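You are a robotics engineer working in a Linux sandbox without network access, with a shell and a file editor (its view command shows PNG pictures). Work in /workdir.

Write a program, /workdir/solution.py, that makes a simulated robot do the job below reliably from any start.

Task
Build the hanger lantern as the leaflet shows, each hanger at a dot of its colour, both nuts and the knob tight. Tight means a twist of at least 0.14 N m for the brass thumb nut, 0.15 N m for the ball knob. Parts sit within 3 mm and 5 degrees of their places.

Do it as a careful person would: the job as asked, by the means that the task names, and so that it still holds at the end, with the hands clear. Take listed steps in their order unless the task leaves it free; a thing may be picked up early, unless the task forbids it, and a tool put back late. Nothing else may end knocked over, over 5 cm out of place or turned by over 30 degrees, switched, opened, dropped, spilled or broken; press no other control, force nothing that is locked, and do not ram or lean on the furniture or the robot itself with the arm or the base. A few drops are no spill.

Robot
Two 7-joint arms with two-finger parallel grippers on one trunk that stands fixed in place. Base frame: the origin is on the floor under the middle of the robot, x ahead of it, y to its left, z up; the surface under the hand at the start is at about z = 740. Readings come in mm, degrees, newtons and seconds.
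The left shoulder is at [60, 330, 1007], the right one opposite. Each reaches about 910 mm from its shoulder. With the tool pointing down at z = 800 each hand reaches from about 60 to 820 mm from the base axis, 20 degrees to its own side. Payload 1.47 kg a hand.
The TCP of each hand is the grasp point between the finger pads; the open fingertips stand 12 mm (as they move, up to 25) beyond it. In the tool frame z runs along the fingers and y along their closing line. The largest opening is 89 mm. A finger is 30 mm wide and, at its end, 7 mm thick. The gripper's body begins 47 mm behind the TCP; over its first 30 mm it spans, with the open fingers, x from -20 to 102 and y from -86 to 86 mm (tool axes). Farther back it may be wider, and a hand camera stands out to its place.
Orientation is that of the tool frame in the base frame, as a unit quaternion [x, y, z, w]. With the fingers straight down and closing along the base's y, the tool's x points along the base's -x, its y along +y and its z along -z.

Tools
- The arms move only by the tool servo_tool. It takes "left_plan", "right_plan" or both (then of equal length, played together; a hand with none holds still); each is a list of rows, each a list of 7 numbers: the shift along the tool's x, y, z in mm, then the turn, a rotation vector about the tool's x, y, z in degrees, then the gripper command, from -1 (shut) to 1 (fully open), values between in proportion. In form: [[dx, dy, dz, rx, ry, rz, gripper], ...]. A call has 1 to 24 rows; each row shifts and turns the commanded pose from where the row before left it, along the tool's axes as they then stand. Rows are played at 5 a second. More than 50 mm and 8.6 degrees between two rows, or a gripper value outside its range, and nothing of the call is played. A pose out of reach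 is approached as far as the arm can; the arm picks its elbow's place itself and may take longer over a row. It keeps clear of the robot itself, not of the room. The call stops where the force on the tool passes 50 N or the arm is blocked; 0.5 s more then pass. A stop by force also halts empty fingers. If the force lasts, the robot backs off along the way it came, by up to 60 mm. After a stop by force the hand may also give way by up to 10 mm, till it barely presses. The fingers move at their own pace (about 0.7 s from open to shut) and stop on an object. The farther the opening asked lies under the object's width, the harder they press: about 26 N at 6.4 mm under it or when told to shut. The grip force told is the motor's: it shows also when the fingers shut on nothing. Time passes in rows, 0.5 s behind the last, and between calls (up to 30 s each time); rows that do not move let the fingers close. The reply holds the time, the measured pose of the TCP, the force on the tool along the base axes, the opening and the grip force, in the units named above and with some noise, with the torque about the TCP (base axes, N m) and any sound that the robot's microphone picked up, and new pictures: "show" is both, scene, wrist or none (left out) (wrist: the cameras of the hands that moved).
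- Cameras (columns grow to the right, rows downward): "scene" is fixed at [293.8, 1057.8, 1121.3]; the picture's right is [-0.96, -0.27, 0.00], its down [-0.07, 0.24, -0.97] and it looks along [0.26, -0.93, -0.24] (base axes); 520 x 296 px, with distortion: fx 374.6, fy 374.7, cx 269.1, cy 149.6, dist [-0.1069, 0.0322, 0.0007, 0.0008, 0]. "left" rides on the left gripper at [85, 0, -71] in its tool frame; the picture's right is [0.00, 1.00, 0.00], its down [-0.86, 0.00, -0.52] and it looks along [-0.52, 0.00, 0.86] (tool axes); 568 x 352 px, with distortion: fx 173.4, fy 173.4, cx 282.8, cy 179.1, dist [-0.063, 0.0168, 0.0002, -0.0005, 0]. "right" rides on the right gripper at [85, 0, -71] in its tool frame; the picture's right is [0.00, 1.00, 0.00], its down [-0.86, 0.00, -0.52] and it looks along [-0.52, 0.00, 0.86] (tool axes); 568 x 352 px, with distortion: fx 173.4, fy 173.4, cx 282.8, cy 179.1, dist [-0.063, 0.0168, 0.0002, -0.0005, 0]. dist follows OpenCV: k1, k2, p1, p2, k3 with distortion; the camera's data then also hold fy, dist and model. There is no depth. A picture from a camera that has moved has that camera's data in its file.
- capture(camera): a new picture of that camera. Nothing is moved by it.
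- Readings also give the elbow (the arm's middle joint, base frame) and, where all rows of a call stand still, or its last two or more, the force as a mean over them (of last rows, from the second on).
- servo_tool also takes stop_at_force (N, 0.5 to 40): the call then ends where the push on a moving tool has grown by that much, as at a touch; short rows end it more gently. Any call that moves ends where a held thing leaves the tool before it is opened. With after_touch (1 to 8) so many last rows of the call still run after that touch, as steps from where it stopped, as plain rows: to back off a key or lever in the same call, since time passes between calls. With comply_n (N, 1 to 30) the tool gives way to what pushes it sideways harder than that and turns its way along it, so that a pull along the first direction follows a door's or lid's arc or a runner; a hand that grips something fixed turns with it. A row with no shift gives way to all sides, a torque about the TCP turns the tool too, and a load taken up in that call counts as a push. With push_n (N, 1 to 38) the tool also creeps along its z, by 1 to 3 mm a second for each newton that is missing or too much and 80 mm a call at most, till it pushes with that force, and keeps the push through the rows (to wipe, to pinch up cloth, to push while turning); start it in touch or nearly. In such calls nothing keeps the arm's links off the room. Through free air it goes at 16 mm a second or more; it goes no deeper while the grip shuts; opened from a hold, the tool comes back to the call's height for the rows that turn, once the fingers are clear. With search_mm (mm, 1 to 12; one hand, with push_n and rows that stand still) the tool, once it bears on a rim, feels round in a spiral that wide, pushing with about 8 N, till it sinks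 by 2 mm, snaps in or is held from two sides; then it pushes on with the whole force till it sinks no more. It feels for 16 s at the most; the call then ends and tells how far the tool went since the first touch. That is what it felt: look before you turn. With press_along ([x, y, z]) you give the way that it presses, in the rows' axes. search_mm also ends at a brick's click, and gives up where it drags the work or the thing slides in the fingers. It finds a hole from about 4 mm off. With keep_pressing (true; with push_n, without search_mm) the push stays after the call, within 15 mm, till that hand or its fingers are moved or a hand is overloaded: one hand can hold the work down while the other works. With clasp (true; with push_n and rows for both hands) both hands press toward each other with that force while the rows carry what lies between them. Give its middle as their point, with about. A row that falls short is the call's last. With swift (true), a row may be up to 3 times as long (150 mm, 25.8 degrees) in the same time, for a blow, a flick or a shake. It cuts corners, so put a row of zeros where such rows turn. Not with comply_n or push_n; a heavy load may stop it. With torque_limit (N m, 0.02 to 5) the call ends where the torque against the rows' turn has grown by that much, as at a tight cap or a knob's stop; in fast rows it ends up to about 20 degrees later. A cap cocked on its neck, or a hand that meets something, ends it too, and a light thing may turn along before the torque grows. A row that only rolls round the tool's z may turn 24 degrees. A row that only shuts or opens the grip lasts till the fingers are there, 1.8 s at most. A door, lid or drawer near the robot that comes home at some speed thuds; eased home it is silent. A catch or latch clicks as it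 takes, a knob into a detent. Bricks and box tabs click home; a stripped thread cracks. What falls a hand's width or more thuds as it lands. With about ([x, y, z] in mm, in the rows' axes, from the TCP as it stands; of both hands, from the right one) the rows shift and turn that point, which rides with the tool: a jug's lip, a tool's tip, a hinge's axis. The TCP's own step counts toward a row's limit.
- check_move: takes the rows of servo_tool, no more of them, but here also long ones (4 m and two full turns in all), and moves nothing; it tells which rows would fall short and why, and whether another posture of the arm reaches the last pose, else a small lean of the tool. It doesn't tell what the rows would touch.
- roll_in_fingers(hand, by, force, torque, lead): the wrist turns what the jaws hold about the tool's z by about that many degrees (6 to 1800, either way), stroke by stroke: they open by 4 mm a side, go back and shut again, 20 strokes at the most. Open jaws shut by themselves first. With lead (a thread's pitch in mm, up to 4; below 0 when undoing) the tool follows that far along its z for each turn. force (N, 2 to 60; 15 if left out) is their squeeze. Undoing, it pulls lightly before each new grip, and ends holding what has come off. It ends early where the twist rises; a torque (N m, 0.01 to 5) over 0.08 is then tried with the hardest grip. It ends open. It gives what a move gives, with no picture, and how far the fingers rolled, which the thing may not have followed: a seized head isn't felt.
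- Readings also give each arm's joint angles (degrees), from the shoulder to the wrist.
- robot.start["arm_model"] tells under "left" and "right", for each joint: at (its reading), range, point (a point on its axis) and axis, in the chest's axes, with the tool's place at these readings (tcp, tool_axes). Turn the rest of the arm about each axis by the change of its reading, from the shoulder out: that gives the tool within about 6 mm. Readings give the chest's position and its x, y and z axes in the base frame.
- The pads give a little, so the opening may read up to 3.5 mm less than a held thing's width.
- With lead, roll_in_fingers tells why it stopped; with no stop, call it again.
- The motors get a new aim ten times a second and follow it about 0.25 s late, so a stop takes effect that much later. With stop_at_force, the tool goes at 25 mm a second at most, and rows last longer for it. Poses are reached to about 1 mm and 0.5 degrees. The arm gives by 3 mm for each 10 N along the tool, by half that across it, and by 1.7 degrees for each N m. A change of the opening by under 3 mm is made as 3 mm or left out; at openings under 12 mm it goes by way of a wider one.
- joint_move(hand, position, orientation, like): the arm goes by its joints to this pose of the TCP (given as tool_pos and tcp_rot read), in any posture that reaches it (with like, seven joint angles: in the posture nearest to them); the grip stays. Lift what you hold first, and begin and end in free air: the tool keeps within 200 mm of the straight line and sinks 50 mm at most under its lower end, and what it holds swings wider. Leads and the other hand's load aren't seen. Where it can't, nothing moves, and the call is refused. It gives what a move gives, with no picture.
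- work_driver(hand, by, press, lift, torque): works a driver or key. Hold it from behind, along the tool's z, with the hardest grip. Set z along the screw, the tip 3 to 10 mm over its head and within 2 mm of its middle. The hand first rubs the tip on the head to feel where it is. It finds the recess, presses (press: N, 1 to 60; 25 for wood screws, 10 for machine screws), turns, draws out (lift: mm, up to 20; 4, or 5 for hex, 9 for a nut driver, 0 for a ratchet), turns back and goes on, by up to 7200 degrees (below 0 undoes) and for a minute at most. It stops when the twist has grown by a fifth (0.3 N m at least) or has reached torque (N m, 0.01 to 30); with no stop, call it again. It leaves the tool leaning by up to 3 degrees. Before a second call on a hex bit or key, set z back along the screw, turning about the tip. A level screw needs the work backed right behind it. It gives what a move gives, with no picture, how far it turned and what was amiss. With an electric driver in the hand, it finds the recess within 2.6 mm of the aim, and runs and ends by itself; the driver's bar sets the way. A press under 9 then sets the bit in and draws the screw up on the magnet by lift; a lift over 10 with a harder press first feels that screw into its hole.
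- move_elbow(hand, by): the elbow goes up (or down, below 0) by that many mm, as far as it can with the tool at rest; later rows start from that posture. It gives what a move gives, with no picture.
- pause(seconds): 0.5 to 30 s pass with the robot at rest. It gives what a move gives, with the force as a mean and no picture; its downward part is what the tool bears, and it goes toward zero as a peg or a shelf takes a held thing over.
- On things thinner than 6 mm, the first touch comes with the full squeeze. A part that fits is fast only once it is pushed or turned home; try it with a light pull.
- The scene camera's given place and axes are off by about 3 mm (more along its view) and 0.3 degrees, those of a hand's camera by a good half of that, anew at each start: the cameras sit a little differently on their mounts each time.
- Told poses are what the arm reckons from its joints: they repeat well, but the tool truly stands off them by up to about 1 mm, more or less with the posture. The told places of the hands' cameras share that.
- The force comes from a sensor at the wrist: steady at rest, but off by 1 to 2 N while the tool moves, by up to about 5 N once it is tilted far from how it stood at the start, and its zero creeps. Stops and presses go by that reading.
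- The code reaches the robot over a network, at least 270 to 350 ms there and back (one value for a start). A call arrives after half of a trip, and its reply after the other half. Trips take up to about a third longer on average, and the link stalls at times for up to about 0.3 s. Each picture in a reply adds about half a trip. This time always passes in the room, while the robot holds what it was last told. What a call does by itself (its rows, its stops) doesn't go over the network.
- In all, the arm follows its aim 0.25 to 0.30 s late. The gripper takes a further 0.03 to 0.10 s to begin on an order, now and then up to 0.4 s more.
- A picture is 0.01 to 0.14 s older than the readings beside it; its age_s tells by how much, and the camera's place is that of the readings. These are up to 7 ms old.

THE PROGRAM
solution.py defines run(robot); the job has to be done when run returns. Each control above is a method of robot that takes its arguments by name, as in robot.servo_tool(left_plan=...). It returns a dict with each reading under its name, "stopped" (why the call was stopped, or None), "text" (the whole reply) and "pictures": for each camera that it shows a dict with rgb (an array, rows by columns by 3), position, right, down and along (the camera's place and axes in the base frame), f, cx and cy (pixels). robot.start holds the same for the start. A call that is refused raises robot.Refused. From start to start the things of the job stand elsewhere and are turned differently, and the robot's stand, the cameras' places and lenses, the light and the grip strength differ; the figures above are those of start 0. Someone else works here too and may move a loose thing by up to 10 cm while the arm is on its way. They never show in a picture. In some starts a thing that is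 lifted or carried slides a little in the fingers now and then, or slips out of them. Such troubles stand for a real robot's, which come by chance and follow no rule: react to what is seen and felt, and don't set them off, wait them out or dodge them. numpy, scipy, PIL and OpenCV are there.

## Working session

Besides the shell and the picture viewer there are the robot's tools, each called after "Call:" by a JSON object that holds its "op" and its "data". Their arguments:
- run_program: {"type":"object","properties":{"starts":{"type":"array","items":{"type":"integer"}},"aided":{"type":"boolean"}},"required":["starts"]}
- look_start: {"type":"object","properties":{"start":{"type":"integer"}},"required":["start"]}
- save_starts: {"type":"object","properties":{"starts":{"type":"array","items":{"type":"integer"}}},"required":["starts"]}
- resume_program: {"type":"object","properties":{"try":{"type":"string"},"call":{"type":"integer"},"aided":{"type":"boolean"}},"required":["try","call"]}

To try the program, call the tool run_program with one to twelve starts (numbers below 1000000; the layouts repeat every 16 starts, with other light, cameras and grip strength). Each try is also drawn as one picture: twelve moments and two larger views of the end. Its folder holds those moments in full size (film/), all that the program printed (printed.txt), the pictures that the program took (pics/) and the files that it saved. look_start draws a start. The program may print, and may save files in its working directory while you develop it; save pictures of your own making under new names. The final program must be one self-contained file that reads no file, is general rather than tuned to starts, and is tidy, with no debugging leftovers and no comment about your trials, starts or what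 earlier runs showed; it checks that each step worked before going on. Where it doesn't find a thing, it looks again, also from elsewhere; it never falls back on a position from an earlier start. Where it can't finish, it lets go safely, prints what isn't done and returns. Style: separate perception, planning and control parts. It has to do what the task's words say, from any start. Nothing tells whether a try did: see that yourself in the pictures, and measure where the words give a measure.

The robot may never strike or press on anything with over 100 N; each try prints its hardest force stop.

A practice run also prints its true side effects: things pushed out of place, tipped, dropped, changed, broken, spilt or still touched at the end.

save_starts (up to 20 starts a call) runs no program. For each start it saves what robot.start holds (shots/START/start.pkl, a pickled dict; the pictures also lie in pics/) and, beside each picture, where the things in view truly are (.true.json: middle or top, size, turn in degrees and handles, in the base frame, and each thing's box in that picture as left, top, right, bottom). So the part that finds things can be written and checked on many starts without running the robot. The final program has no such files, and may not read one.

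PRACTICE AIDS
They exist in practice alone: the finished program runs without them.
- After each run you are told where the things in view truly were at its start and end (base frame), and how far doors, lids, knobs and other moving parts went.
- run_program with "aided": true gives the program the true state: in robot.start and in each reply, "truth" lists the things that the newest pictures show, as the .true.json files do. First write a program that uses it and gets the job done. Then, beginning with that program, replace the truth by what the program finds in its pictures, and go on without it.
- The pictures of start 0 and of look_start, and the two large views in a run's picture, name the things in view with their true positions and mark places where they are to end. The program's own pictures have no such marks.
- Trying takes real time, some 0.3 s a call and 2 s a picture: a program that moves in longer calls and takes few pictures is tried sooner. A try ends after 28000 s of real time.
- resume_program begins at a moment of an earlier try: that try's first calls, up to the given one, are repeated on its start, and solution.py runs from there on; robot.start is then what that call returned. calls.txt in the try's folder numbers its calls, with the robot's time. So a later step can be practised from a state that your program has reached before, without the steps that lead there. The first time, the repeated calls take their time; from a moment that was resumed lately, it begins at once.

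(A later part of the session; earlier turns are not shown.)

```bash
cd /workdir && cat src/10_geometry.py src/20_solids.py src/25_parts.py src/27_kinds.py
```

```text
"""Builds the hanger lantern: candle, sleeve, beads, disc, nuts, hangers, lid and knob.

Lengths are in mm, angles in degrees, forces in N, all in the robot's base frame unless said otherwise.
"""
import copy
import heapq
from contextlib import suppress
from dataclasses import dataclass, field, replace
from functools import partial
from itertools import islice, product
from operator import itemgetter

import cv2
import numpy as np
from scipy.ndimage import gaussian_filter1d, maximum_filter
from scipy.optimize import least_squares
from scipy.spatial.transform import Rotation


class Trouble(Exception):
    """A step did not go as it should."""


class Slipped(Trouble):
    """A held part has left the fingers."""


class OutOfReach(Trouble):
    """An arm could not follow a line to its end."""


# ======================================================================================================
# Geometry
# ======================================================================================================

X, Y, Z = np.eye(3)
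first = itemgetter(0)


def rot(axis, degrees):
    return Rotation.from_rotvec(np.asarray(axis, float) * np.radians(degrees)).as_matrix()


def rotvec(matrix):
    return Rotation.from_matrix(matrix).as_rotvec(degrees=True)


def heading(azimuth):
    return np.array([np.cos(np.radians(azimuth)), np.sin(np.radians(azimuth)), 0.0])


def azimuth_of(vector):
    return float(np.degrees(np.arctan2(vector[1], vector[0])))


def wrap(angle, period=360.0):
    return (angle + period / 2) % period - period / 2


def unit(vectors):
    return vectors / (np.linalg.norm(vectors, axis=-1, keepdims=True) + 1e-12)


def flat(vector):
    return np.asarray(vector, float) * [1, 1, 0]


def pointing(axis):
    """The least turn that takes z to the axis."""
    return rot(unit(np.cross(Z, axis) + 1e-9 * X), np.degrees(np.arccos(np.clip(axis[2], -1, 1))))


def lean(azimuth, tilt):
    """Tool axes with the fingers down, tilted toward the azimuth, and the camera on that side."""
    return rot(Z, azimuth) @ rot(Y, -tilt) @ np.diag([1.0, -1.0, -1.0])


@dataclass(frozen=True, eq=False)
class Pose:
    p: np.ndarray
    R: np.ndarray = field(default_factory=lambda: np.eye(3))

    def __matmul__(self, other):
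        if isinstance(other, Pose):
            return Pose(self.p + self.R @ other.p, self.R @ other.R)
        return np.asarray(other, float) @ self.R.T + self.p

    def __add__(self, shift):
        return Pose(self.p + shift, self.R)

    def __sub__(self, shift):
        return Pose(self.p - shift, self.R)

    @property
    def inv(self):
        return Pose(-self.R.T @ self.p, self.R.T)

    @property
    def yaw(self):
        return azimuth_of(self.R[:, 0])

    @property
    def tilt(self):
        return float(np.degrees(np.arccos(np.clip(self.R[2, 2], -1, 1))))

    def turned(self, matrix, about):
        return Pose(about + matrix @ (self.p - about), matrix @ self.R)

    def toward(self, other, share):
        turn = rotvec(self.R.T @ other.R)
        return Pose(self.p + share * (other.p - self.p), self.R @ rot(turn, share))


def upright(position, yaw=0.0):
    return Pose(np.asarray(position, float), rot(Z, yaw))


@dataclass(frozen=True, eq=False)
class Solid:
    """A box, or a cylinder along z, given by its middle and half its size."""

    pose: Pose
    half: np.ndarray
    round: bool = False

    @property
    def top(self):
        return self.pose.p[2] + self.half[2]

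    def at(self, pose):
        return replace(self, pose=pose @ self.pose)

    def overhang(self, point):
        """How far the point is outside the ground plan of this upright solid."""
        return replace(self, half=self.half + 1e4 * Z).distance(point)

    def distance(self, points):
        local = np.abs(self.pose.inv @ points)
        if self.round:
            local[..., 0], local[..., 1] = np.hypot(local[..., 0], local[..., 1]), -1e3
        over = local - self.half
        return np.linalg.norm(np.maximum(over, 0), axis=-1) + np.minimum(over.max(-1), 0)

    def hides(self, eye, points, grown):
        """Whether the solid, grown by so much, stands between the eye and each of the points."""
        origin, half = self.pose.inv @ eye, self.half + grown
        ray = (points - eye) @ self.pose.R + 1e-9
        low, high = np.sort([(-half - origin) / ray, (half - origin) / ray], axis=0)
        enter, leave = np.maximum(low.max(-1), 0), np.minimum(high.min(-1), 1)
        if self.round:
            square = (ray[..., :2] ** 2).sum(-1)
            nearest = -(ray[..., :2] @ origin[:2]) / square
            chord = np.sqrt(np.maximum(nearest ** 2 - (origin[:2] @ origin[:2] - half[0] ** 2) / square, 0))
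            enter, leave = np.maximum(enter, nearest - chord), np.minimum(leave, nearest + chord)
        return enter < leave

    def skin(self, step):
        """Points on the surface, no farther apart than the step."""
        grid = np.stack(np.meshgrid(*[np.linspace(-1, 1, int(np.ceil(2 * h / step)) + 1) for h in self.half]), -1)
        grid = grid[np.abs(grid).max(-1) == 1]
        if self.round:
            grid[:, :2] = unit(grid[:, :2]) * np.abs(grid[:, :2]).max(-1, keepdims=True)
        return self.pose @ (grid * self.half)


def box(xs, ys, zs):
    low, high = np.sort([xs, ys, zs], axis=1).T
    return Solid(Pose((low + high) / 2), (high - low) / 2)


def drum(radius, low, high, at=(0, 0)):
    return Solid(upright([*at, (low + high) / 2]), np.array([radius, radius, (high - low) / 2]), True)


def ring(radius, z, at=(0, 0), step=4.0):
    """Edge marks round a level circle. A mark is a point and the edge's direction there."""
    angles = np.linspace(0, 2 * np.pi, int(np.clip(2 * np.pi * radius / step, 10, 64)), endpoint=False)
    out = np.stack([np.cos(angles), np.sin(angles), 0 * angles], -1)
    return np.stack([radius * out + [*at, z], np.cross(Z, out)], 1)


def lines(*corners, step=4.0):
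    """Edge marks along straight lines from corner to corner."""
    marks = []
    for a, b in zip(np.array(corners[:-1], float), np.array(corners[1:], float)):
        count = int(np.clip(np.linalg.norm(b - a) / step, 1, 10))
        marks += [(a + (b - a) * (i + 1) / (count + 1), unit(b - a)) for i in range(count)]
    return np.array(marks)


def carried(marks, pose):
    return np.stack([pose @ marks[:, 0], marks[:, 1] @ pose.R.T], 1)


@dataclass(frozen=True, eq=False)
class Shape:
    """What a thing looks like and the room it takes, in its own frame.

    Sharp edges are listed. The flanks of posts, the rims of balls (radius, height, from and to which height) and
    the mouths of a bore (radius, height, facing up or down) follow from where the eye is.
    """

    edges: tuple = ()
    posts: tuple = ()
    balls: tuple = ()
    mouths: tuple = ()
    bulk: tuple = ()

    @property
    def solids(self):
        return [*self.posts, *self.bulk]

    @property
    def middle(self):
        return max(self.solids, key=lambda solid: solid.half[0]).pose.p

    def outline(self, eye):
        """The edge marks that the thing itself doesn't hide from the eye."""
        marks = list(self.edges)
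        for post in self.posts:
            away = flat(eye - post.pose.p)
            share = post.half[0] / (np.linalg.norm(away) + 1e-9)
            for side in (-1, 1) if share < 0.7 else ():
                flank = post.pose.p + post.half[0] * heading(azimuth_of(away) + side * np.degrees(np.arccos(share)))
                marks.append(lines(flank - post.half[2] * Z, flank + post.half[2] * Z))
        for radius, z, (low, high) in self.balls:
            toward = unit(eye - z * Z)
            share = radius / np.linalg.norm(eye - z * Z)
            facing = Pose(z * Z + share * radius * toward, pointing(toward))
            rim = carried(ring(radius * np.sqrt(1 - share ** 2), 0, step=2.5), facing)
            marks.append(rim[(rim[:, 0, 2] > low) & (rim[:, 0, 2] < high)])
        marks += [ring(radius, z, step=1.5) for radius, z, way in self.mouths if way * unit(eye - z * Z)[2] > 0.25]
        marks = np.concatenate(marks)
        return marks[~hidden(eye, marks[:, 0], self.solids, -0.4)]


def lowest(solids, pose):
    """The height of the solids' lowest point when they are carried to the pose."""
    return min(solid.at(pose).skin(4)[:, 2].min() for solid in solids)


def overlap(shape, pose, other):
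    """How deep two things of this shape reach into each other at these poses."""
    skin = other.inv @ pose @ np.concatenate([solid.skin(8) for solid in shape.solids])
    return -min(solid.distance(skin).min() for solid in shape.solids)


def hidden(eye, points, solids, grown):
    return np.any([np.zeros(points.shape[:-1], bool)] + [solid.hides(eye, points, grown) for solid in solids], 0)


# ======================================================================================================
# The kit and the gripper. A part's origin is the middle of its underside.
# ======================================================================================================

STATIONS = 22.5 + 45 * np.arange(8)
POST_PLACES = (-46.0, 46.0)
BASE_TOP, POST_TOP, ROD_TIP = 28.0, 206.0, 242.0
DISC_SEAT, DISC_TOP, HUB_TOP, STUD_TIP = 222.0, 8.6, 34.0, 66.0
HANGER_RADIUS, HANGER_SEAT, HANGER_LENGTH = 69.5, 4.0, 250.0
DOT_RADIUS = 82.1
CANDLE_SEAT, SLEEVE_SEAT, LID_SEAT, KNOB_SEAT = 16.0, 22.0, 244.0, 278.0
PITCH, THREAD_LEAD_IN = 1.0, 4.0


def round_about(marks):
    return np.concatenate([carried(marks, upright(0 * Z, angle)) for angle in STATIONS])


def hanger_shape():
    def mirrored(points):
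        return points + [(x, HANGER_LENGTH - z) for x, z in points[::-1]]

    def on_faces(points):
        return [lines(*[(x, y, z) for x, z in points], step=8) for y in (-4.8, 4.8)]

    def strut(a, b):
        a, b = np.insert(a, 1, 0.0), np.insert(b, 1, 0.0)
        return Solid(Pose((a + b) / 2, pointing(unit(b - a))), np.array([5, 4.8, np.linalg.norm(b - a) / 2]))

    edges = on_faces(mirrored([(7.7, 6), (7.7, 24), (46.2, 87.5), (58, 101), (73.5, 112), (81, 119.5), (82.8, 124.9)]))
    edges += on_faces(mirrored([(-0.3, 35), (54, 124.9)]))
    bulk = [box((54, 73), (-4.8, 4.8), (112, 138)), box((73, 82.5), (-4.8, 4.8), (120, 130))]
    for end, inward in ((0, 1), (HANGER_LENGTH, -1)):
        edges += on_faces([(-7.7, end + 6 * inward), (-7.7, end + 31 * inward)])
        edges.append(lines(*[(5.3 * x, 4.7 * y, end + 0.3 * inward)
                             for x, y in ((-1, -1), (1, -1), (1, 1), (-1, 1), (-1, -1))], step=2))
        bulk += [box((-7.7, 7.7), (-4.8, 4.8), (end + inward, end + 32 * inward)),
                 strut((3.8, end + 29 * inward), (59.0, end + 120 * inward))]
    return Shape(tuple(edges), (drum(3.3, 32, 218, at=(-4.5, 0)),), bulk=tuple(bulk))


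BASE = Shape(
    (ring(89, BASE_TOP), ring(30.1, BASE_TOP), round_about(ring(4.8, BASE_TOP, at=(DOT_RADIUS, 0))),
     round_about(lines(*[(x, y, BASE_TOP) for x, y in ((75, -5.3), (59.6, -5.3), (59.6, 5.3), (75, 5.3))])),
     *[ring(5.9, POST_TOP, at=(0, y)) for y in POST_PLACES], *[ring(1.8, ROD_TIP, at=(0, y)) for y in POST_PLACES]),
    (*[drum(5.9, BASE_TOP, POST_TOP, at=(0, y)) for y in POST_PLACES],
     *[drum(2.6, POST_TOP, ROD_TIP - 1, at=(0, y)) for y in POST_PLACES]),
    bulk=(drum(89, 0, BASE_TOP),))
CANDLE = Shape((ring(22.3, 100), ring(19, 100), ring(22.3, 0)), (drum(22.3, 0, 100),), bulk=(drum(4, 100, 114),))
SLEEVE = Shape((ring(29.1, 135), ring(26.7, 135), ring(29.1, 0)), (drum(29.1, 0, 135),))
BEAD = Shape(balls=((10.6, 8, (-0.3, 16.3)),), mouths=((3.3, 16, 1), (6.8, 16, 1), (3.3, 0, -1), (6.8, 0, -1)),
             bulk=(drum(6.5, 0, 16), drum(9.5, 5, 11)))
NUT = Shape((ring(9.15, 12, step=2.5), ring(9.9, 3.8, step=2.5), ring(7.1, 0, step=1.5)), (drum(9.9, 3.8, 11.2),),
            mouths=((3.2, 12, 1), (3.2, 0, -1)), bulk=(drum(7.1, 0, 3.8),))
DISC = Shape(
    (round_about(lines(*[(x, y, DISC_TOP) for x, y in (
        (70.1, -29), (74.5, -7.3), (70.5, -5.6), (58.5, -5.6), (58.5, 5.6), (70.5, 5.6), (74.5, 7.3), (70.1, 29))],
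        step=6)), ring(12, HUB_TOP), ring(12, DISC_TOP), ring(1.9, STUD_TIP)),
    (drum(12, DISC_TOP, HUB_TOP), drum(2.6, HUB_TOP, STUD_TIP - 1)), bulk=(drum(75, 0, DISC_TOP),))
DISC_HOLES = Shape(tuple(ring(3.5, DISC_TOP, at=(0, y)) for y in POST_PLACES), bulk=DISC.posts)
HANGER = hanger_shape()
HANGER_SPINE = np.concatenate([lines((0, 0, end), (0, 0, 28 + 0.776 * end), (68, 0, 125), step=14) for end in (0, 250)]
                              + [lines((-4.5, 0, 32), (-4.5, 0, 218))])[:, 0]
HANGER_LIMBS = np.concatenate([lines((-4.5, 0, 45), (-4.5, 0, 205), step=30)] + [
    lines((3.8, 0, 125 + 96 * way), (59, 0, 125 + 5 * way), step=25) for way in (-1, 1)])
LID = Shape((ring(79.5, 13.6), ring(67.6, 13.6), ring(83.7, 0.4), ring(15.3, 33), ring(3.1, 33)),
            (drum(15.3, 15, 33),), bulk=(drum(79, 2, 13.6), drum(83.5, 0, 1)))
KNOB = Shape((ring(7.4, 0.3, step=2.5),), (drum(7.4, 0, 7),), ((13.7, 19, (9, 40)),), ((3.2, 0, -1),),
             (drum(6, 7, 31), drum(11, 11, 27)))

# What stands round the jig, in the frame of the base as it is found.
TABLE_LEVEL = -9.0
JIG = [box((91, 105), (-52, 52), (0, 16)).at(upright(0 * Z, yaw)) for yaw in (0, 90, 180, 270)]
RAILS = [box((x - 6, x + 6), (268, 430), (0, 8)) for x in (-135, -65)]
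RACK = box((-22, 22), (-36, 36), (-HANGER_SEAT, 24))
TABLE = box((-225, 700), (-700, 900), (-70, TABLE_LEVEL))
BOARD = box((-190, 160), (-450, 440), (TABLE_LEVEL, 0))
LEAFLET = box((0, 170), (110, 550), (0, 340)).at(Pose(np.array([215, 0, TABLE_LEVEL]), rot(Y, 30)))
SHELF_FRONT = -595.0
SHELVES = box((-900, -200), (-1200, SHELF_FRONT), (-700, 1200))
WHOLE_AREA = box((-450, 350), (-600, 600), (0, 258))
PARTS_AREA, RACKS_AREA = box((-250, 210), (30, 540), (0, 140)), box((-210, 110), (-440, -190), (0, 258))

# A hand's camera in the tool frame.
MOUNT = Pose(np.array([85.05, 0, -70.3]), rot(Y, -31.16) @ rot(Z, 90))
FULLY_OPEN = 89.0


def fingertip(gap):
    """How far the fingertips stand beyond the TCP."""
    return np.sqrt(55 ** 2 - (gap / 2 - 9) ** 2) - 30.0


def gripper(gap):
    """The gripper in the tool frame: fingers first, the camera's housing last."""
    tip, inner = fingertip(gap), gap / 2
    solids = []
    for side in (-1, 1):
        solids += [box((-15.5, 15.5), side * (inner + np.array([0, 7.3])), (tip - 42, tip)),
                   box((-8, 8), side * (inner + np.array([7, 14.3])), (tip - 42, tip - 11)),
                   box((-12, 12), side * (inner + np.array([5, 24])), (tip - 60, tip - 38)),
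                   box((-12, 12), (side * 10, side * (52 + 0.38 * gap)), (-70, tip - 55))]
    return solids + [box((-20, 38), (-52, 52), (-150, -47)), box((-55, -20), (-17, 17), (-117, -80)),
                     box((-38, 38), (-38, 38), (-170, -90)), box((38, 90), (-13, 13), (-130, -85)),
                     box((72, 102), (-13, 13), (-95, -62))]


def finger_shape(side, opened):
    """The edges of one finger that a hand's camera sees. The origin is the middle of the pad's end."""
    strokes = [((15.65, 2.5, -1.9), (15.65, 6.3, -1.9)), ((15.65, 6.85, -3), (15.65, 6.85, -14)),
               ((7.6, 9, -11), (7.6, 13, -11)), ((7.6, 13.85, -12), (7.6, 13.85, -29))]
    if opened:
        strokes += [((13, 0, -0.3), (-13, 0, -0.3)), ((-15.65, 0, -5), (-15.65, 0, -35))]
    return Shape(tuple(lines(*np.array(stroke) * [1, side, 1], step=1.5) for stroke in strokes))


@dataclass(frozen=True, eq=False)
class Look:
    """How a kind of part is told in pictures."""

    shape: Shape
    paint: str
    spots: np.ndarray                     # points of the part that show its paint
    lies: tuple = (upright(0 * Z),)       # the ways it may rest on a level top
    sketch: Shape = None                  # an outline that all these have in common, on the first one's level
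    doubt: tuple = (3, 3, 3, 0.01, 0.01, 0.01)
    key: Shape = None                     # edges that tell its turn where the outline doesn't
    brass: tuple = ()                     # points of a brass fitting on it
    least: float = 0.3                    # the likeness from which on it counts as seen


def lying(azimuth, height, middle, tilt=90):
    """A part on its side, with the point that far along its axis at the height."""
    axes = rot(Z, azimuth) @ rot(Y, tilt)
    return Pose(height * Z - axes @ (middle * Z), axes)


def toppled(look, height, step, tilts=(90,), **changes):
    """The look of a round part that may also rest at these tilts, with its middle at this height."""
    middle = look.shape.middle[2]
    lies = (*look.lies, *[lying(azimuth, height, middle, tilt) for tilt in tilts for azimuth in range(0, 360, step)])
    spots = ring(0.6 * height, middle)[:, 0]
    return replace(look, **{"spots": spots, "lies": lies, "doubt": (3, 3, 3, 0.01, 0.01, 3), **changes})


SLOPES = (np.eye(3), *[rot(heading(azimuth), 11) for azimuth in range(0, 360, 60)])
BASE_LOOK = Look(BASE, "wood", ring(45, BASE_TOP)[:, 0], tuple(upright(0 * Z, yaw) for yaw in range(0, 180, 5)),
                 Shape((ring(89, BASE_TOP), ring(30.1, BASE_TOP))), (3, 3, 3, 0.01, 0.01, 3))
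CANDLE_LOOK = Look(CANDLE, "cream", ring(14, 94)[:, 0])
SLEEVE_LOOK = Look(SLEEVE, "pale", ring(27, 130)[:, 0])
BEAD_LOOK = Look(BEAD, "wood", ring(6, 12)[:, 0],
                 tuple(pose + level * Z for level in (0, TABLE_LEVEL)
                       for pose in (upright(0 * Z), *[lying(azimuth, 10.5, 8) for azimuth in range(0, 180, 20)])),
                 Shape(balls=((10.5, 5, (-20, 20)),)))
NUT_LOOK = Look(NUT, "brass", ring(6.5, 11)[:, 0])
DISC_LOOK = Look(DISC, "wood", ring(35, DISC_TOP)[:, 0],
                 tuple(Pose(7 * Z, slope @ rot(Z, yaw)) for yaw in (0, 11, 22, 34) for slope in SLOPES),
                 Shape((ring(75, DISC_TOP, step=9), ring(12, HUB_TOP), ring(12, DISC_TOP)), DISC.posts),
                 (3, 3, 5, 5, 5, 6), DISC_HOLES)
LID_LOOK = Look(LID, "pale", ring(45, 14)[:, 0], doubt=(3, 3, 3, 2, 2, 0.01))
KNOB_LOOK = Look(KNOB, "teal", ring(6, 24)[:, 0])
HANGER_LOOKS = [Look(HANGER, paint, lines((0, 0, 250), (0, 0, 222), (40, 0, 160), step=12)[:, 0],
                     (upright(HANGER_SEAT * Z),), doubt=(3, 3, 0.6, 1.2, 1.2, 3)) for paint in ("yellow", "teal")]
FALLEN_LOOKS = {
    CANDLE_LOOK: toppled(CANDLE_LOOK, 22.3, 12), SLEEVE_LOOK: toppled(SLEEVE_LOOK, 29.1, 12),
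    NUT_LOOK: toppled(replace(NUT_LOOK, lies=(upright(0 * Z), lying(0, 6, 6, 180))), 9.9, 24, least=0.13),
    KNOB_LOOK: toppled(KNOB_LOOK, 13.7, 30, (72, 96, 120, 144, 168), sketch=Shape(balls=((13.7, 15, (-20, 40)),)),
                       doubt=(3, 3, 3, 3, 3, 3), brass=np.concatenate([ring(5.5, 0), ring(7.4, 3)])[:, 0]),
    LID_LOOK: replace(LID_LOOK, lies=tuple(Pose(7 * Z, slope) for slope in SLOPES), doubt=(3, 3, 5, 5, 5, 0.01))}

OPEN_BY, LIFT, PAD = 15.0, 38.0, 15.65
SPANNER_GAP, SPANNER_TRAIL, SPANNER_SLACK = 74.0, 33.0, 12.0
ALL_ROUND = tuple(range(0, 360, 15))


@dataclass(frozen=True, eq=False)
class Kind:
    """How a kind of part is taken and set in its seat."""

    name: str
    look: Look
    seats: tuple                          # in the lantern's frame
    widths: tuple                         # what the fingers read on it as it is fitted, and crosswise when it lies
    floor: float                          # how low on it the fingertips go
    entry: float                          # how far over its seat it meets what guides it in
    stops: tuple                          # where to look on the way in: behind, to the right of and over the seat
    leans: tuple = (0, 5, 10, 16, 24, 35)         # how far the fingers may lean from upright to take it
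    low_leans: tuple = (55, 35, 48, 62, 40, 28)   # the same when it lies on its side
    sides: tuple = ALL_ROUND              # the azimuths at which it can be gripped
    turns: tuple = ALL_ROUND              # the turns with which it fits its seat
    aheads: tuple = (8,)                  # how far past its axis leaning fingers may go
    clear: float = 45.0                   # how far back along the fingers the hand is clear of it
    release: float = 6.0                  # how much the fingers open to let it go
    shy: float = 0.0                      # how far the hand moves to its right meanwhile
    covers: bool = False                  # whether it hides the lantern from the camera once it is over its seat
    reversible: float = 0.0               # its height, if either end may be up
    torque: float = 0.0                   # what makes it tight, if it has a thread

    @property
    def shape(self):
        return self.look.shape

    @property
    def width(self):
        return self.widths[0]

    @property
    def count(self):
        return 4 if self.shape is HANGER else len(self.seats)

    @property
    def small(self):
        return max(solid.half.max() for solid in self.shape.solids) < 20

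    @property
    def viewed_from(self):
        """How far off a camera sees it best."""
        return 170 if self.small else 360 if self.shape is HANGER else 230

    @property
    def waist(self):
        """Where along its axis it is taken when it doesn't stand."""
        return self.floor + 6

    @property
    def rest(self):
        """How far over its seat it comes to rest when it is set down."""
        return self.entry - THREAD_LEAD_IN if self.torque else 0.0

    @property
    def seated(self):
        """The height over its seat under which it has gone in."""
        return self.rest + 1.2 if self.torque else 3.3

    def load(self, hold):
        return [solid.at(hold) for solid in self.shape.solids]

    def reversed(self, pose):
        return pose @ Pose(self.reversible * Z, rot(X, 180))

    def grip(self, azimuth, tilt, ahead=8):
        """The tool's pose in the part's frame."""
        axes = lean(azimuth, tilt)
        tip = np.clip(0.4 * tilt, -8, ahead) * heading(azimuth) + (self.floor + PAD * abs(axes[2, 0])) * Z
        return Pose(tip - fingertip(self.width) * axes[:, 2], axes)


def seats_at(height, places=(0,)):
    return tuple(upright([0, y, height]) for y in places)


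SOCKETS = tuple(upright(HANGER_RADIUS * heading(station) + HANGER_SEAT * Z, station) for station in STATIONS)
CANDLES = Kind("candle", CANDLE_LOOK, seats_at(CANDLE_SEAT), (44.7,), 45, 12, ((80, 0, 26), (0, 0, 18)),
               leans=(45, 55, 38), aheads=(-1,), clear=65, release=5)
SLEEVES = Kind("sleeve", SLEEVE_LOOK, seats_at(SLEEVE_SEAT), (57.7,), 96, 6, ((80, 0, 120), (0, 0, 120), (0, 0, 13)),
               leans=(78, 70, 85), aheads=(2,), clear=65, release=4, reversible=135)
BEADS = Kind("bead", BEAD_LOOK, seats_at(POST_TOP, POST_PLACES), (20.6, 15.5), 2, 36, ((0, 0, 54), (0, 0, 41)),
             low_leans=(0, 5, 10, 16, 24, 35, 48), reversible=16)
DISCS = Kind("disc", DISC_LOOK, seats_at(DISC_SEAT), (24.1,), 11, 20, ((100, 0, 36), (0, 0, 25)), turns=(0, 180),
             clear=65, covers=True)
NUTS = Kind("nut", NUT_LOOK, seats_at(DISC_SEAT + DISC_TOP, POST_PLACES), (19.9, 11.5), 2, 11.4,
            ((0, 0, 30), (0, 0, 16)), torque=0.14)
YELLOWS, TEALS = (
    Kind(f"{look.paint} hanger", look, SOCKETS, (15.9, 7.0), 229.6, 24, ((0, 60, LIFT), (0, 22, 31), (0, 0, 30)),
         leans=(20, 26, 14, 32), low_leans=(58, 45, 70, 33, 22, 11, 0), sides=(90,), turns=(0,), aheads=(7, -3),
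         clear=40, release=4.5, shy=2, reversible=HANGER_LENGTH) for look in HANGER_LOOKS)
LIDS = Kind("lid", LID_LOOK, seats_at(LID_SEAT), (31.9,), 17, 32, ((105, 0, 56), (0, 0, 51), (0, 0, 47)), covers=True)
KNOBS = Kind("knob", KNOB_LOOK, seats_at(KNOB_SEAT), (27.0, 32.5), 11, 10, ((0, 0, 28), (0, 0, 15)), torque=0.15)

LOOSE_KINDS, HANGER_KINDS = (SLEEVES, CANDLES, LIDS, DISCS, KNOBS, NUTS, BEADS), (YELLOWS, TEALS)
LEAFLET_ORDER = (CANDLES, SLEEVES, BEADS, DISCS, NUTS, YELLOWS, TEALS, LIDS, KNOBS)
```

```bash
cd /workdir && cat src/30_vision.py src/32_find.py src/34_track.py
```

```text
# ======================================================================================================
# Perception
# ======================================================================================================

@dataclass(frozen=True, eq=False)
class Lens:
    """How a camera truly sits against its told place."""

    seat: Pose = upright(0 * Z)


def camera_pose(picture):
    left, _, right = np.linalg.svd(np.array([picture[axis] for axis in ("right", "down", "along")], float).T)
    return Pose(np.array(picture["position"], float), left @ right)


def sample(image, pixels):
    pixels = pixels.astype(np.float32)
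    return cv2.remap(image, pixels[..., 0], pixels[..., 1], cv2.INTER_LINEAR)


class View:
    """A hand camera's picture, with the tool's pose and the fingers' opening at that moment."""

    def __init__(self, picture, lens, mount, gap):
        self.picture, self.lens, self.gap = picture, lens, gap
        self.told = camera_pose(picture)
        self.tool = self.told @ mount.inv
        self.rgb = np.asarray(picture["rgb"], np.float32)[..., :3]
        self.light = 255 * (self.rgb / 255) ** 2.2
        self.grain = self._grain()
        self.free = self.clear_of([solid.at(self.tool) for solid in gripper(gap)[:9]])

    @property
    def pose(self):
        return self.told @ self.lens.seat

    def through(self, lens):
        view = copy.copy(self)
        view.lens = lens
        return view

    def project(self, points):
        local = self.pose.inv @ points
        x, y = np.moveaxis(np.clip(local[..., :2] / np.maximum(local[..., 2:], 1e-3), -3, 3), -1, 0)
        k1, k2, p1, p2, k3 = self.picture["dist"]
        r2 = x * x + y * y
        gain = 1 + r2 * (k1 + r2 * (k2 + r2 * k3))
        u = x * gain + 2 * p1 * x * y + p2 * (r2 + 2 * x * x)
        v = y * gain + 2 * p2 * x * y + p1 * (r2 + 2 * y * y)
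        return np.stack([self.picture["f"] * u + self.picture["cx"], self.picture["fy"] * v + self.picture["cy"]], -1)

    def _grain(self):
        """The direction of the edge at each pixel, as a doubled angle, with a length of 1 where it is sharp."""
        level = cv2.GaussianBlur(200 * np.log(self.rgb + 40), (0, 0), 0.6)
        du, dv = (cv2.Scharr(level, cv2.CV_32F, *order, scale=1 / 32) for order in ((1, 0), (0, 1)))
        uu, vv, uv = (du * du).sum(-1), (dv * dv).sum(-1), (du * dv).sum(-1)
        angle = np.arctan2(2 * uv, uu - vv) / 2
        pixels, aside = np.dstack(np.indices(uu.shape)[::-1]), 2.5 * np.dstack([np.cos(angle), np.sin(angle)])
        shading = np.minimum(sample(uu + vv, pixels + aside), sample(uu + vv, pixels - aside))
        return np.dstack([uu - vv, 2 * uv]) / (uu + vv + 4 * shading + 7.0 ** 2)[..., None]

    def clear_of(self, solids):
        """1 where the picture shows none of the solids, nor its own border."""
        clear = np.zeros(self.rgb.shape[:2], np.float32)
        clear[4:-4, 4:-4] = 1
        for solid in solids:
            points = solid.skin(20)
            points = points[(self.pose.inv @ points)[:, 2] > 15]
            if len(points):
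                cv2.fillConvexPoly(clear, cv2.convexHull(self.project(points).round().astype(np.int32)), 0)
        return clear

    def unhidden(self, marks, others):
        solids = [solid.at(self.tool) for solid in gripper(self.gap)[:9]]
        inside = np.abs(self.project(marks[:, 0]) / self.rgb.shape[1::-1] - 0.5).max(-1) < 0.485
        return inside & ~hidden(self.pose.p, marks[:, 0], solids, 1.2) & ~hidden(self.pose.p, marks[:, 0], others, 0.3)

    def across(self, points, directions):
        """Where edge marks fall in the picture, and the unit vectors across them."""
        pixels = self.project(points)
        return pixels, unit(self.project(points + 0.1 * directions) - pixels)[..., ::-1] * [1, -1]

    def agreement(self, pixels, normals, grain):
        doubled = np.stack([normals[..., 0] ** 2 - normals[..., 1] ** 2, 2 * normals.prod(-1)], -1)
        return (sample(grain, pixels) * doubled).sum(-1)

    def blurred(self, blur):
        return cv2.GaussianBlur(self.grain, (0, 0), blur) * self.free[..., None]

    def snap(self, marks, reach):
        """The picture's edge nearest to each mark: its pixel, the direction across it, and how clear it is."""
        pixels, normals = self.across(marks[:, 0], marks[:, 1])
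        steps = np.arange(-reach - 2, reach + 2.1, 0.25)
        line = pixels[:, None] + steps[:, None] * normals[:, None]
        profile = np.mean([sample(self.light, line + shift * normals[:, None, ::-1] * [1, -1])
                           for shift in (-0.7, 0, 0.7)], 0)
        slope = 4 * np.linalg.norm(gaussian_filter1d(profile, 2.4, axis=1, order=1), axis=-1)
        slope /= 2.2 * (profile.mean((1, 2))[:, None] / 255 + 0.01) ** 0.545
        peaks = np.sqrt(slope) * np.exp(-0.5 * (steps / reach) ** 2) * (np.abs(steps) <= reach)
        peaks *= (slope >= np.roll(slope, 1, 1)) & (slope >= np.roll(slope, -1, 1))
        rows, best = np.arange(len(marks)), np.clip(peaks.argmax(1), 1, len(steps) - 2)
        before, top, after = (slope[rows, best + i] for i in (-1, 0, 1))
        offsets = steps[best] + 0.25 * np.clip((before - after) / (2 * (before - 2 * top + after) - 1e-9), -1, 1)
        found = pixels + offsets[:, None] * normals
        aligned = self.agreement(found[None], normals[None], self.grain)[0] > 0.1
        return found, normals, (peaks[rows, best] > 0) * aligned * np.clip((top - 2.5) / 8, 0, 1)

    def colours(self, points):
        if not len(points):
            return np.zeros((0, 3))
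        pixels = self.project(points)[None]
        return sample(self.rgb, pixels)[0][sample(self.free, pixels)[0] > 0.99]


def visible(view, shape, pose, others=()):
    """The shape's edge marks, in its own frame, that the view can show."""
    marks = shape.outline(pose.inv @ view.pose.p)
    return marks if others is None else marks[view.unhidden(carried(marks, pose), others)]


def nudged(pose, change):
    """The pose shifted by the first three numbers and turned about its origin by the next three."""
    return Pose(pose.p + change[:3], rot(change[3:6], 1) @ pose.R)


def adjust(scene, doubt, reaches):
    """The numbers, each near zero within its doubt, that lay scene(numbers) best on the pictures' edges.

    A scene is a list of (view, shape, pose, solids in the way); None for the last leaves out the gripper too.
    """
    doubt = np.asarray(doubt, float)
    scaled = np.zeros(len(doubt))
    for reach in reaches:
        matches = []
        for view, shape, pose, others in scene(scaled * doubt):
            marks = visible(view, shape, pose, others)
            matches.append((marks[:, 0], *view.snap(carried(marks, pose), reach)) if len(marks) else None)

        def misfit(trial):
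            off = np.concatenate([np.zeros(0)] + [
                ((view.project(pose @ match[0]) - match[1]) * match[2]).sum(-1) * np.sqrt(match[3])
                for (view, _, pose, _), match in zip(scene(trial * doubt), matches) if match])
            soft = 0.2 * reach
            return np.r_[np.sign(off) * soft * np.sqrt(np.log1p((off / soft) ** 2)) / 0.4, trial]

        scaled = least_squares(misfit, scaled, max_nfev=12).x
    return scaled * doubt


def fit(views, shape, guess, doubt, others=(), reaches=(4, 3, 2, 1.5)):
    """The pose near the guess at which the shape lies on the pictures' edges."""
    return nudged(guess, adjust(lambda change: [(view, shape, nudged(guess, change), others) for view in views],
                                doubt, reaches))


def support(views, shape, pose, others=()):
    """How much of the shape's outline the pictures show at this pose, from about 0 to 1."""
    total, count = 0.0, 12
    for view in views:
        marks = carried(visible(view, shape, pose, others), pose)
        if len(marks):
            total += view.agreement(*view.across(marks[None, :, 0], marks[None, :, 1]), view.grain).sum()
            count += len(marks)
    return total / count


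def scan(views, shape, pose, span, step, blur, tile=24):
    """The places round the pose, on its level and best first, where the pictures show the shape's outline."""
    count = tile * np.ceil(2 * np.broadcast_to(span, 2) / (tile * step)).astype(int)
    shifts = step * np.stack(np.meshgrid(*[np.arange(n) - (n - 1) / 2 for n in count], [0], indexing="ij"), -1)[:, :, 0]
    total, weight = np.zeros((2, *count))
    for view in views:
        grain = view.blurred(blur)
        for i, j in np.ndindex(*count // tile):
            part = np.s_[i * tile:(i + 1) * tile, j * tile:(j + 1) * tile]
            middle = shifts[part].mean((0, 1))
            marks = carried(visible(view, shape, pose + middle, None), pose)
            marks = marks[np.unique(np.linspace(0, len(marks) - 1, 70).astype(int))]
            normals = view.across(marks[:, 0] + middle, marks[:, 1])[1]
            pixels = view.project(marks[:, 0] + shifts[part].reshape(-1, 1, 3))
            total[part] += view.agreement(pixels, normals, grain).mean(-1).reshape(tile, tile)
            weight[part] += sample(view.free, pixels).mean(-1).reshape(tile, tile)
    score = total / (weight + 0.4)
    peaks = np.argwhere((score == maximum_filter(score, int(16 / step))) & (score > 0.05))
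    return sorted([(score[i, j], pose + shifts[i, j]) for i, j in peaks], key=lambda peak: -peak[0])


def calibrate(views, base):
    """A camera's true seat, from views of the fingers and of the base. Also gives the base's pose."""
    openings = sorted({round(view.gap / 8) for view in views})
    fingers = {(side, opened): finger_shape(side, opened) for side in (-1, 1) for opened in (False, True)}

    def scene(numbers):
        lens, place, things = Lens(nudged(upright(0 * Z), numbers)), nudged(base, numbers[6:12]), []
        for view, sag in zip(views, numbers[12 + len(openings):].reshape(-1, 3)):
            view = view.through(lens)
            inner = (view.gap / 2 + 0.45 if view.gap > 3 else -0.7) + numbers[12 + openings.index(round(view.gap / 8))]
            things.append((view, BASE, place + sag, ()))
            things += [(view, fingers[side, view.gap > 20], view.tool @ upright([0, side * inner, fingertip(view.gap)]),
                        None) for side in (-1, 1)]
        return things

    doubt = [1.7, 1.7, 2.5, 0.2, 0.2, 0.2, 4, 4, 4, 0.05, 0.05, 2] + [0.2] * len(openings) + [0.5] * 3 * len(views)
    numbers = adjust(scene, doubt, (6, 4, 3, 2, 1.5))
    return Lens(nudged(upright(0 * Z), numbers)), nudged(base, numbers[6:12])


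FAINT, LIKELY, CERTAIN = 0.12, 0.3, 0.45
SOFT_UNDERSIDE = 0.1                      # how much less of its outline a nut shows when it is upside down
PAINTS = {"wood": ((0.17, -0.29), (0.25, -0.35), (0.33, -0.6), (0.25, -0.22)), "pale": ((0.02, -0.08),),
          "yellow": ((0.0, -0.33), (0.04, -0.55), (0.15, -0.85), (0.3, -1.3)), "teal": ((-0.35, -0.04), (-1.2, 0.0))}
BLENDS = {"cream": ("pale", "wood"), "brass": ("yellow",)}


def painted(colours, paint, slack):
    """Which of the colours are, within the slack, as near to the paint as to any other. Brass may also glare white."""
    tints = np.log((colours[..., [0, 2]] + 8) / (colours[..., [1]] + 8))
    off = {name: np.linalg.norm(tints[..., None, :] - samples, axis=-1).min(-1) for name, samples in PAINTS.items()}
    shown = np.min([off[name] for name in BLENDS.get(paint, [paint])], 0) <= np.min(list(off.values()), 0) + slack
    return shown | (paint == "brass") & (colours.min(-1) > 227)


def paint_share(views, points, paint, others=()):
    colours = np.concatenate([view.colours(points[~hidden(view.pose.p, points, others, 1)]) for view in views])
    return painted(colours, paint, 0.05).sum() / (len(colours) + 1)


def likeness(views, look, pose, others=()):
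    """How surely the pictures show the part at this pose, from 0 to 1."""
    share = paint_share(views, pose @ look.spots, look.paint, others)
    return support(views, look.shape, pose, others) * min(1.0, 2 * share)


def settle(views, look, place, others=()):
    """The part's pose near a place on a level top, in the way of resting that fits best."""
    middle = look.shape.middle

    def paint_merit(pose):
        if not len(look.brass):
            return 0.0
        return 0.3 * paint_share(views, pose @ look.brass, "brass", [look.shape.bulk[-1].at(pose)])

    def merit(pose, guess):
        afloat = max(abs((pose @ middle - guess @ middle)[2]) - 2, 0)
        flipped = look.paint == "brass" and pose.tilt > 135
        return support(views, look.shape, pose, others) + paint_merit(pose) + SOFT_UNDERSIDE * flipped - 0.03 * afloat

    def refined(guesses):
        return max([(fit(views, look.shape, guess, look.doubt, others), guess) for guess in guesses],
                   key=lambda pair: merit(*pair))[0]

    guesses = [look.lies[0] + place]
    if len(look.lies) > 1:
        plain, *rest = [scan(views, look.shape, lie + place, 12, 1.5, 0.6, tile=16)[:1] for lie in look.lies]
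        rest = sorted(sum(rest, []), key=lambda peak: -peak[0] - paint_merit(peak[1]))
        guesses = [pose for _, pose in plain + rest[:3]] or guesses
    best = refined(guesses)
    if best.tilt > 45:
        turned = [best.turned(rot(Z, yaw), best @ middle) for yaw in range(0, 360, 4)]
        best = refined([max(turned, key=lambda pose: merit(pose, best))])
    turned = [best @ upright(0 * Z, yaw) for yaw in (0, 45, 90, 135)]
    return max(turned, key=lambda pose: support(views, look.key, pose)) if look.key else best


def search(views, look, middle, span, count=1, others=(), allowed=np.any):
    """Up to so many scores and poses of the part at allowed places round the middle, on its level, the surest first."""
    outlines = [(look.sketch, upright(look.lies[0].p))] if look.sketch else [(look.shape, lie) for lie in look.lies]
    peaks = [(score, peak, peak.p - lie.p) for shape, lie in outlines
             for score, peak in scan(views, shape, lie + middle, span, 3, 1.2)]
    peaks = (pair for _, *pair in sorted(peaks, key=first, reverse=True)
             if paint_share(views, pair[0] @ look.spots, look.paint) > 0.3 and allowed(pair[1]))
    found = []
    for peak, place in islice(peaks, 60):
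        heart = peak @ look.spots.mean(0)
        taken = [*others, *[solid.at(pose) for _, pose in found for solid in look.shape.solids]]
        if (all(solid.distance(heart) > 4 for solid in taken)
                and paint_share(views, peak @ look.spots, look.paint, others) > 0.3):
            pose = settle(views, look, place, others)
            apart = all(solid.distance(pose @ look.spots.mean(0)) > 4 for solid in others)
            found = distinct([*found, (apart * likeness(views, look, pose, others), pose)], look.shape)
        if len(found) > count + 2 or sum(score > CERTAIN for score, _ in found) >= count:
            break
    return [pair for pair in found if pair[0] > look.least][:count]


def distinct(found, shape):
    """The scores and poses, the surest first, but for those that share their room with a surer one."""
    kept = []
    for score, pose in sorted(found, key=first, reverse=True):
        if all(overlap(shape, pose, other) < 2 for _, other in kept):
            kept.append((score, pose))
    return kept


def paint_map(view, paint, others):
    """For each pixel, 1 on the paint and down to -1 far from it; 0 where a known thing may be in the way."""
    clear = cv2.erode(view.clear_of(others), np.ones((5, 5))) * view.free
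    shown = painted(cv2.GaussianBlur(view.rgb, (0, 0), 0.8), paint, 0.0) * clear > 0
    shown = cv2.morphologyEx(shown.astype(np.uint8), cv2.MORPH_OPEN, np.ones((2, 2)))
    nearness = cv2.GaussianBlur(np.maximum(1 - cv2.distanceTransform(1 - shown, cv2.DIST_L2, 3) / 5, -1), (0, 0), 1.0)
    return np.where(clear > 0, nearness, np.maximum(nearness, 0))


def search_fallen_hanger(views, look, middle, span, others):
    """The score and pose, if any, of a hanger that lies or leans in any way round a point of the board.

    Many guesses each feel their way to where the spine lies on the paint; the best are then fitted to the edges.
    """
    random, maps = np.random.default_rng(0), [paint_map(view, look.paint, others) for view in views]

    def merit(points):
        shown = np.mean([sample(field, view.project(points)) for view, field in zip(views, maps)], 0)
        height = points[..., 2] - middle[2]
        return (shown - 0.0005 * height - 0.1 * np.maximum(TABLE_LEVEL - height, 0)).mean(-1)

    def spines(places, axes):
        return places[:, None] + HANGER_SPINE @ axes.swapaxes(1, 2)

    def turns(spread):
        return Rotation.from_rotvec(random.normal(size=(len(spread), 3)) * spread[:, None], degrees=True).as_matrix()

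    points = middle + random.uniform((-span, -span, 0), (span, span, 1), (30000, 3)) ** [1, 1, 4] * [1, 1, 230]
    points = np.repeat(points[np.argsort(-merit(points[:, None]))[:500]], 50, 0)
    axes = Rotation.from_euler("z", random.uniform(0, 360, (len(points), 1)), degrees=True).as_matrix()
    axes = turns(random.choice([5, 5, 15, 60], len(points))) @ axes @ rot(X, 90)
    places = points - np.einsum("nij,nj->ni", axes, random.choice(HANGER_SPINE, len(points)))
    merits = merit(spines(places, axes))
    for count, rounds in ((600, 40), (60, 150)):
        best = np.argsort(-merits)[:count]
        places, axes, merits = places[best], axes[best], merits[best]
        for _ in range(rounds):
            spread = random.choice([0.5, 1.5, 4, 10], count)
            turn, pivots = turns(spread), spines(places, axes)[:, random.integers(len(HANGER_SPINE))]
            shifts = random.normal(size=(count, 3)) * spread[:, None]
            moved = pivots + np.einsum("nij,nj->ni", turn, places - pivots) + shifts
            scores = merit(spines(moved, turn @ axes))
            better = scores > merits
            places[better], axes[better], merits[better] = moved[better], (turn @ axes)[better], scores[better]
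    poses = [fit(views, HANGER, Pose(places[i], axes[i]), (3, 3, 3, 2, 2, 2), others) for i in np.argsort(-merits)[:6]]
    whole = replace(look, spots=HANGER_SPINE)
    score, pose = max([(likeness(views, whole, pose, others), pose) for pose in poses], key=first)
    return [(score, pose)] if score > LIKELY else []


def track_lantern(views, bench, held=(), turns=(0,)):
    """The lantern's pose and its disc's play, near what the bench has or turned from that by one of the turns."""
    parts = [(BASE, None, bench.things([BASE]))]
    parts += [(piece.kind.shape, piece.seat, bench.things([piece])) for piece in bench.fitted(DISCS, LIDS)]

    def scene(lantern, play):
        return [(view, shape, lantern @ play @ seat if seat else lantern, [*others, *held])
                for view in views for shape, seat, others in parts]

    def fitted(turn):
        def poses(numbers):
            return (nudged(upright(bench.lantern.p, bench.lantern.yaw + turn), numbers),
                    nudged(bench.play, np.insert(numbers[6:], 2, [0, 0, 0])))

        doubt = (1.5, 1.5, 0.8, 0.2, 0.2, 1.5, 0.3, 0.3, 0.3)
        return poses(adjust(lambda numbers: scene(*poses(numbers)), doubt, (5, 3, 2, 1.5)))

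    return max(map(fitted, turns), key=lambda pair: sum(support([view], *rest) for view, *rest in scene(*pair)))


def track_hold(view, kind, hold, others):
    """The held part's pose in the tool frame, and whether it has left the given one.

    Between the pads it may slide, mostly down, and swing about the closing line.
    """
    pads = (fingertip(kind.width) - 10) * Z
    down = unit(view.tool.R[2] * [-1, 0, -1])
    ways = np.array([np.cross(Y, down), Y, down]).T
    sag, sway = (0.25, 0.7) if kind.small else (1.0, 2.0)

    def fitted(guess, doubt):
        def moved(numbers):
            return (guess.turned(rot(numbers[3:6], 1), pads) + ways @ numbers[:3]) @ upright(0 * Z, numbers[6])

        pose = moved(adjust(lambda numbers: [(view, kind.shape, view.tool @ moved(numbers), others)],
                            (*doubt, 0.3, sway, 0.3, 2), (4, 3, 2, 1.5)))
        aside, _, drop = (pose @ (hold.inv @ pads) - pads) @ ways
        unlikely = 0.03 * aside ** 2 + 0.0025 * abs(drop) / sag
        return support([view], kind.shape, view.tool @ pose, others) - unlikely, pose

    shifts = np.array(list(product(sag * np.linspace(-3, 3, 5), [0], np.arange(-4.5, 25 * sag + 6, 1.5)))) @ ways.T
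    grain, guesses = view.blurred(1.0), []
    for swing in np.arange(-5, 5.1, 0.5) * sway:
        swung = hold.turned(rot(Y, swing), pads)
        marks = carried(visible(view, kind.shape, view.tool @ swung, None), view.tool @ swung)
        pixels = view.project(marks[:, 0] + shifts[:, None] @ view.tool.R.T)
        scores = view.agreement(pixels, view.across(marks[:, 0], marks[:, 1])[1], grain).mean(-1)
        guesses.append((scores.max() - 0.002 * abs(swing), swung + shifts[scores.argmax()]))
    firm = fitted(hold, (0.7, 0.15, sag))
    slid = max([fitted(guess, (0.4, 0.15, 1)) for _, guess in sorted(guesses, key=first)[-3:]], key=first)
    return (slid[1], True) if slid[0] > firm[0] + 0.08 else (firm[1], False)


def dot_paints(views, base):
    """The paint of the dot at each of the base's stations. Yellow and teal take turns, and yellow is the redder."""
    dots = base @ [DOT_RADIUS * heading(station) + BASE_TOP * Z for station in STATIONS]
    colours = [np.concatenate([view.colours(dots[start::2]) for view in views]) + 8 for start in (0, 1)]
    even, odd = (np.median(np.log(some[:, 0] / some[:, 2])) for some in colours)
    if not abs(even - odd) > 0.15:
        raise Trouble("the colours of the dots are not clear")
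    return 4 * (["yellow", "teal"] if even > odd else ["teal", "yellow"])
```

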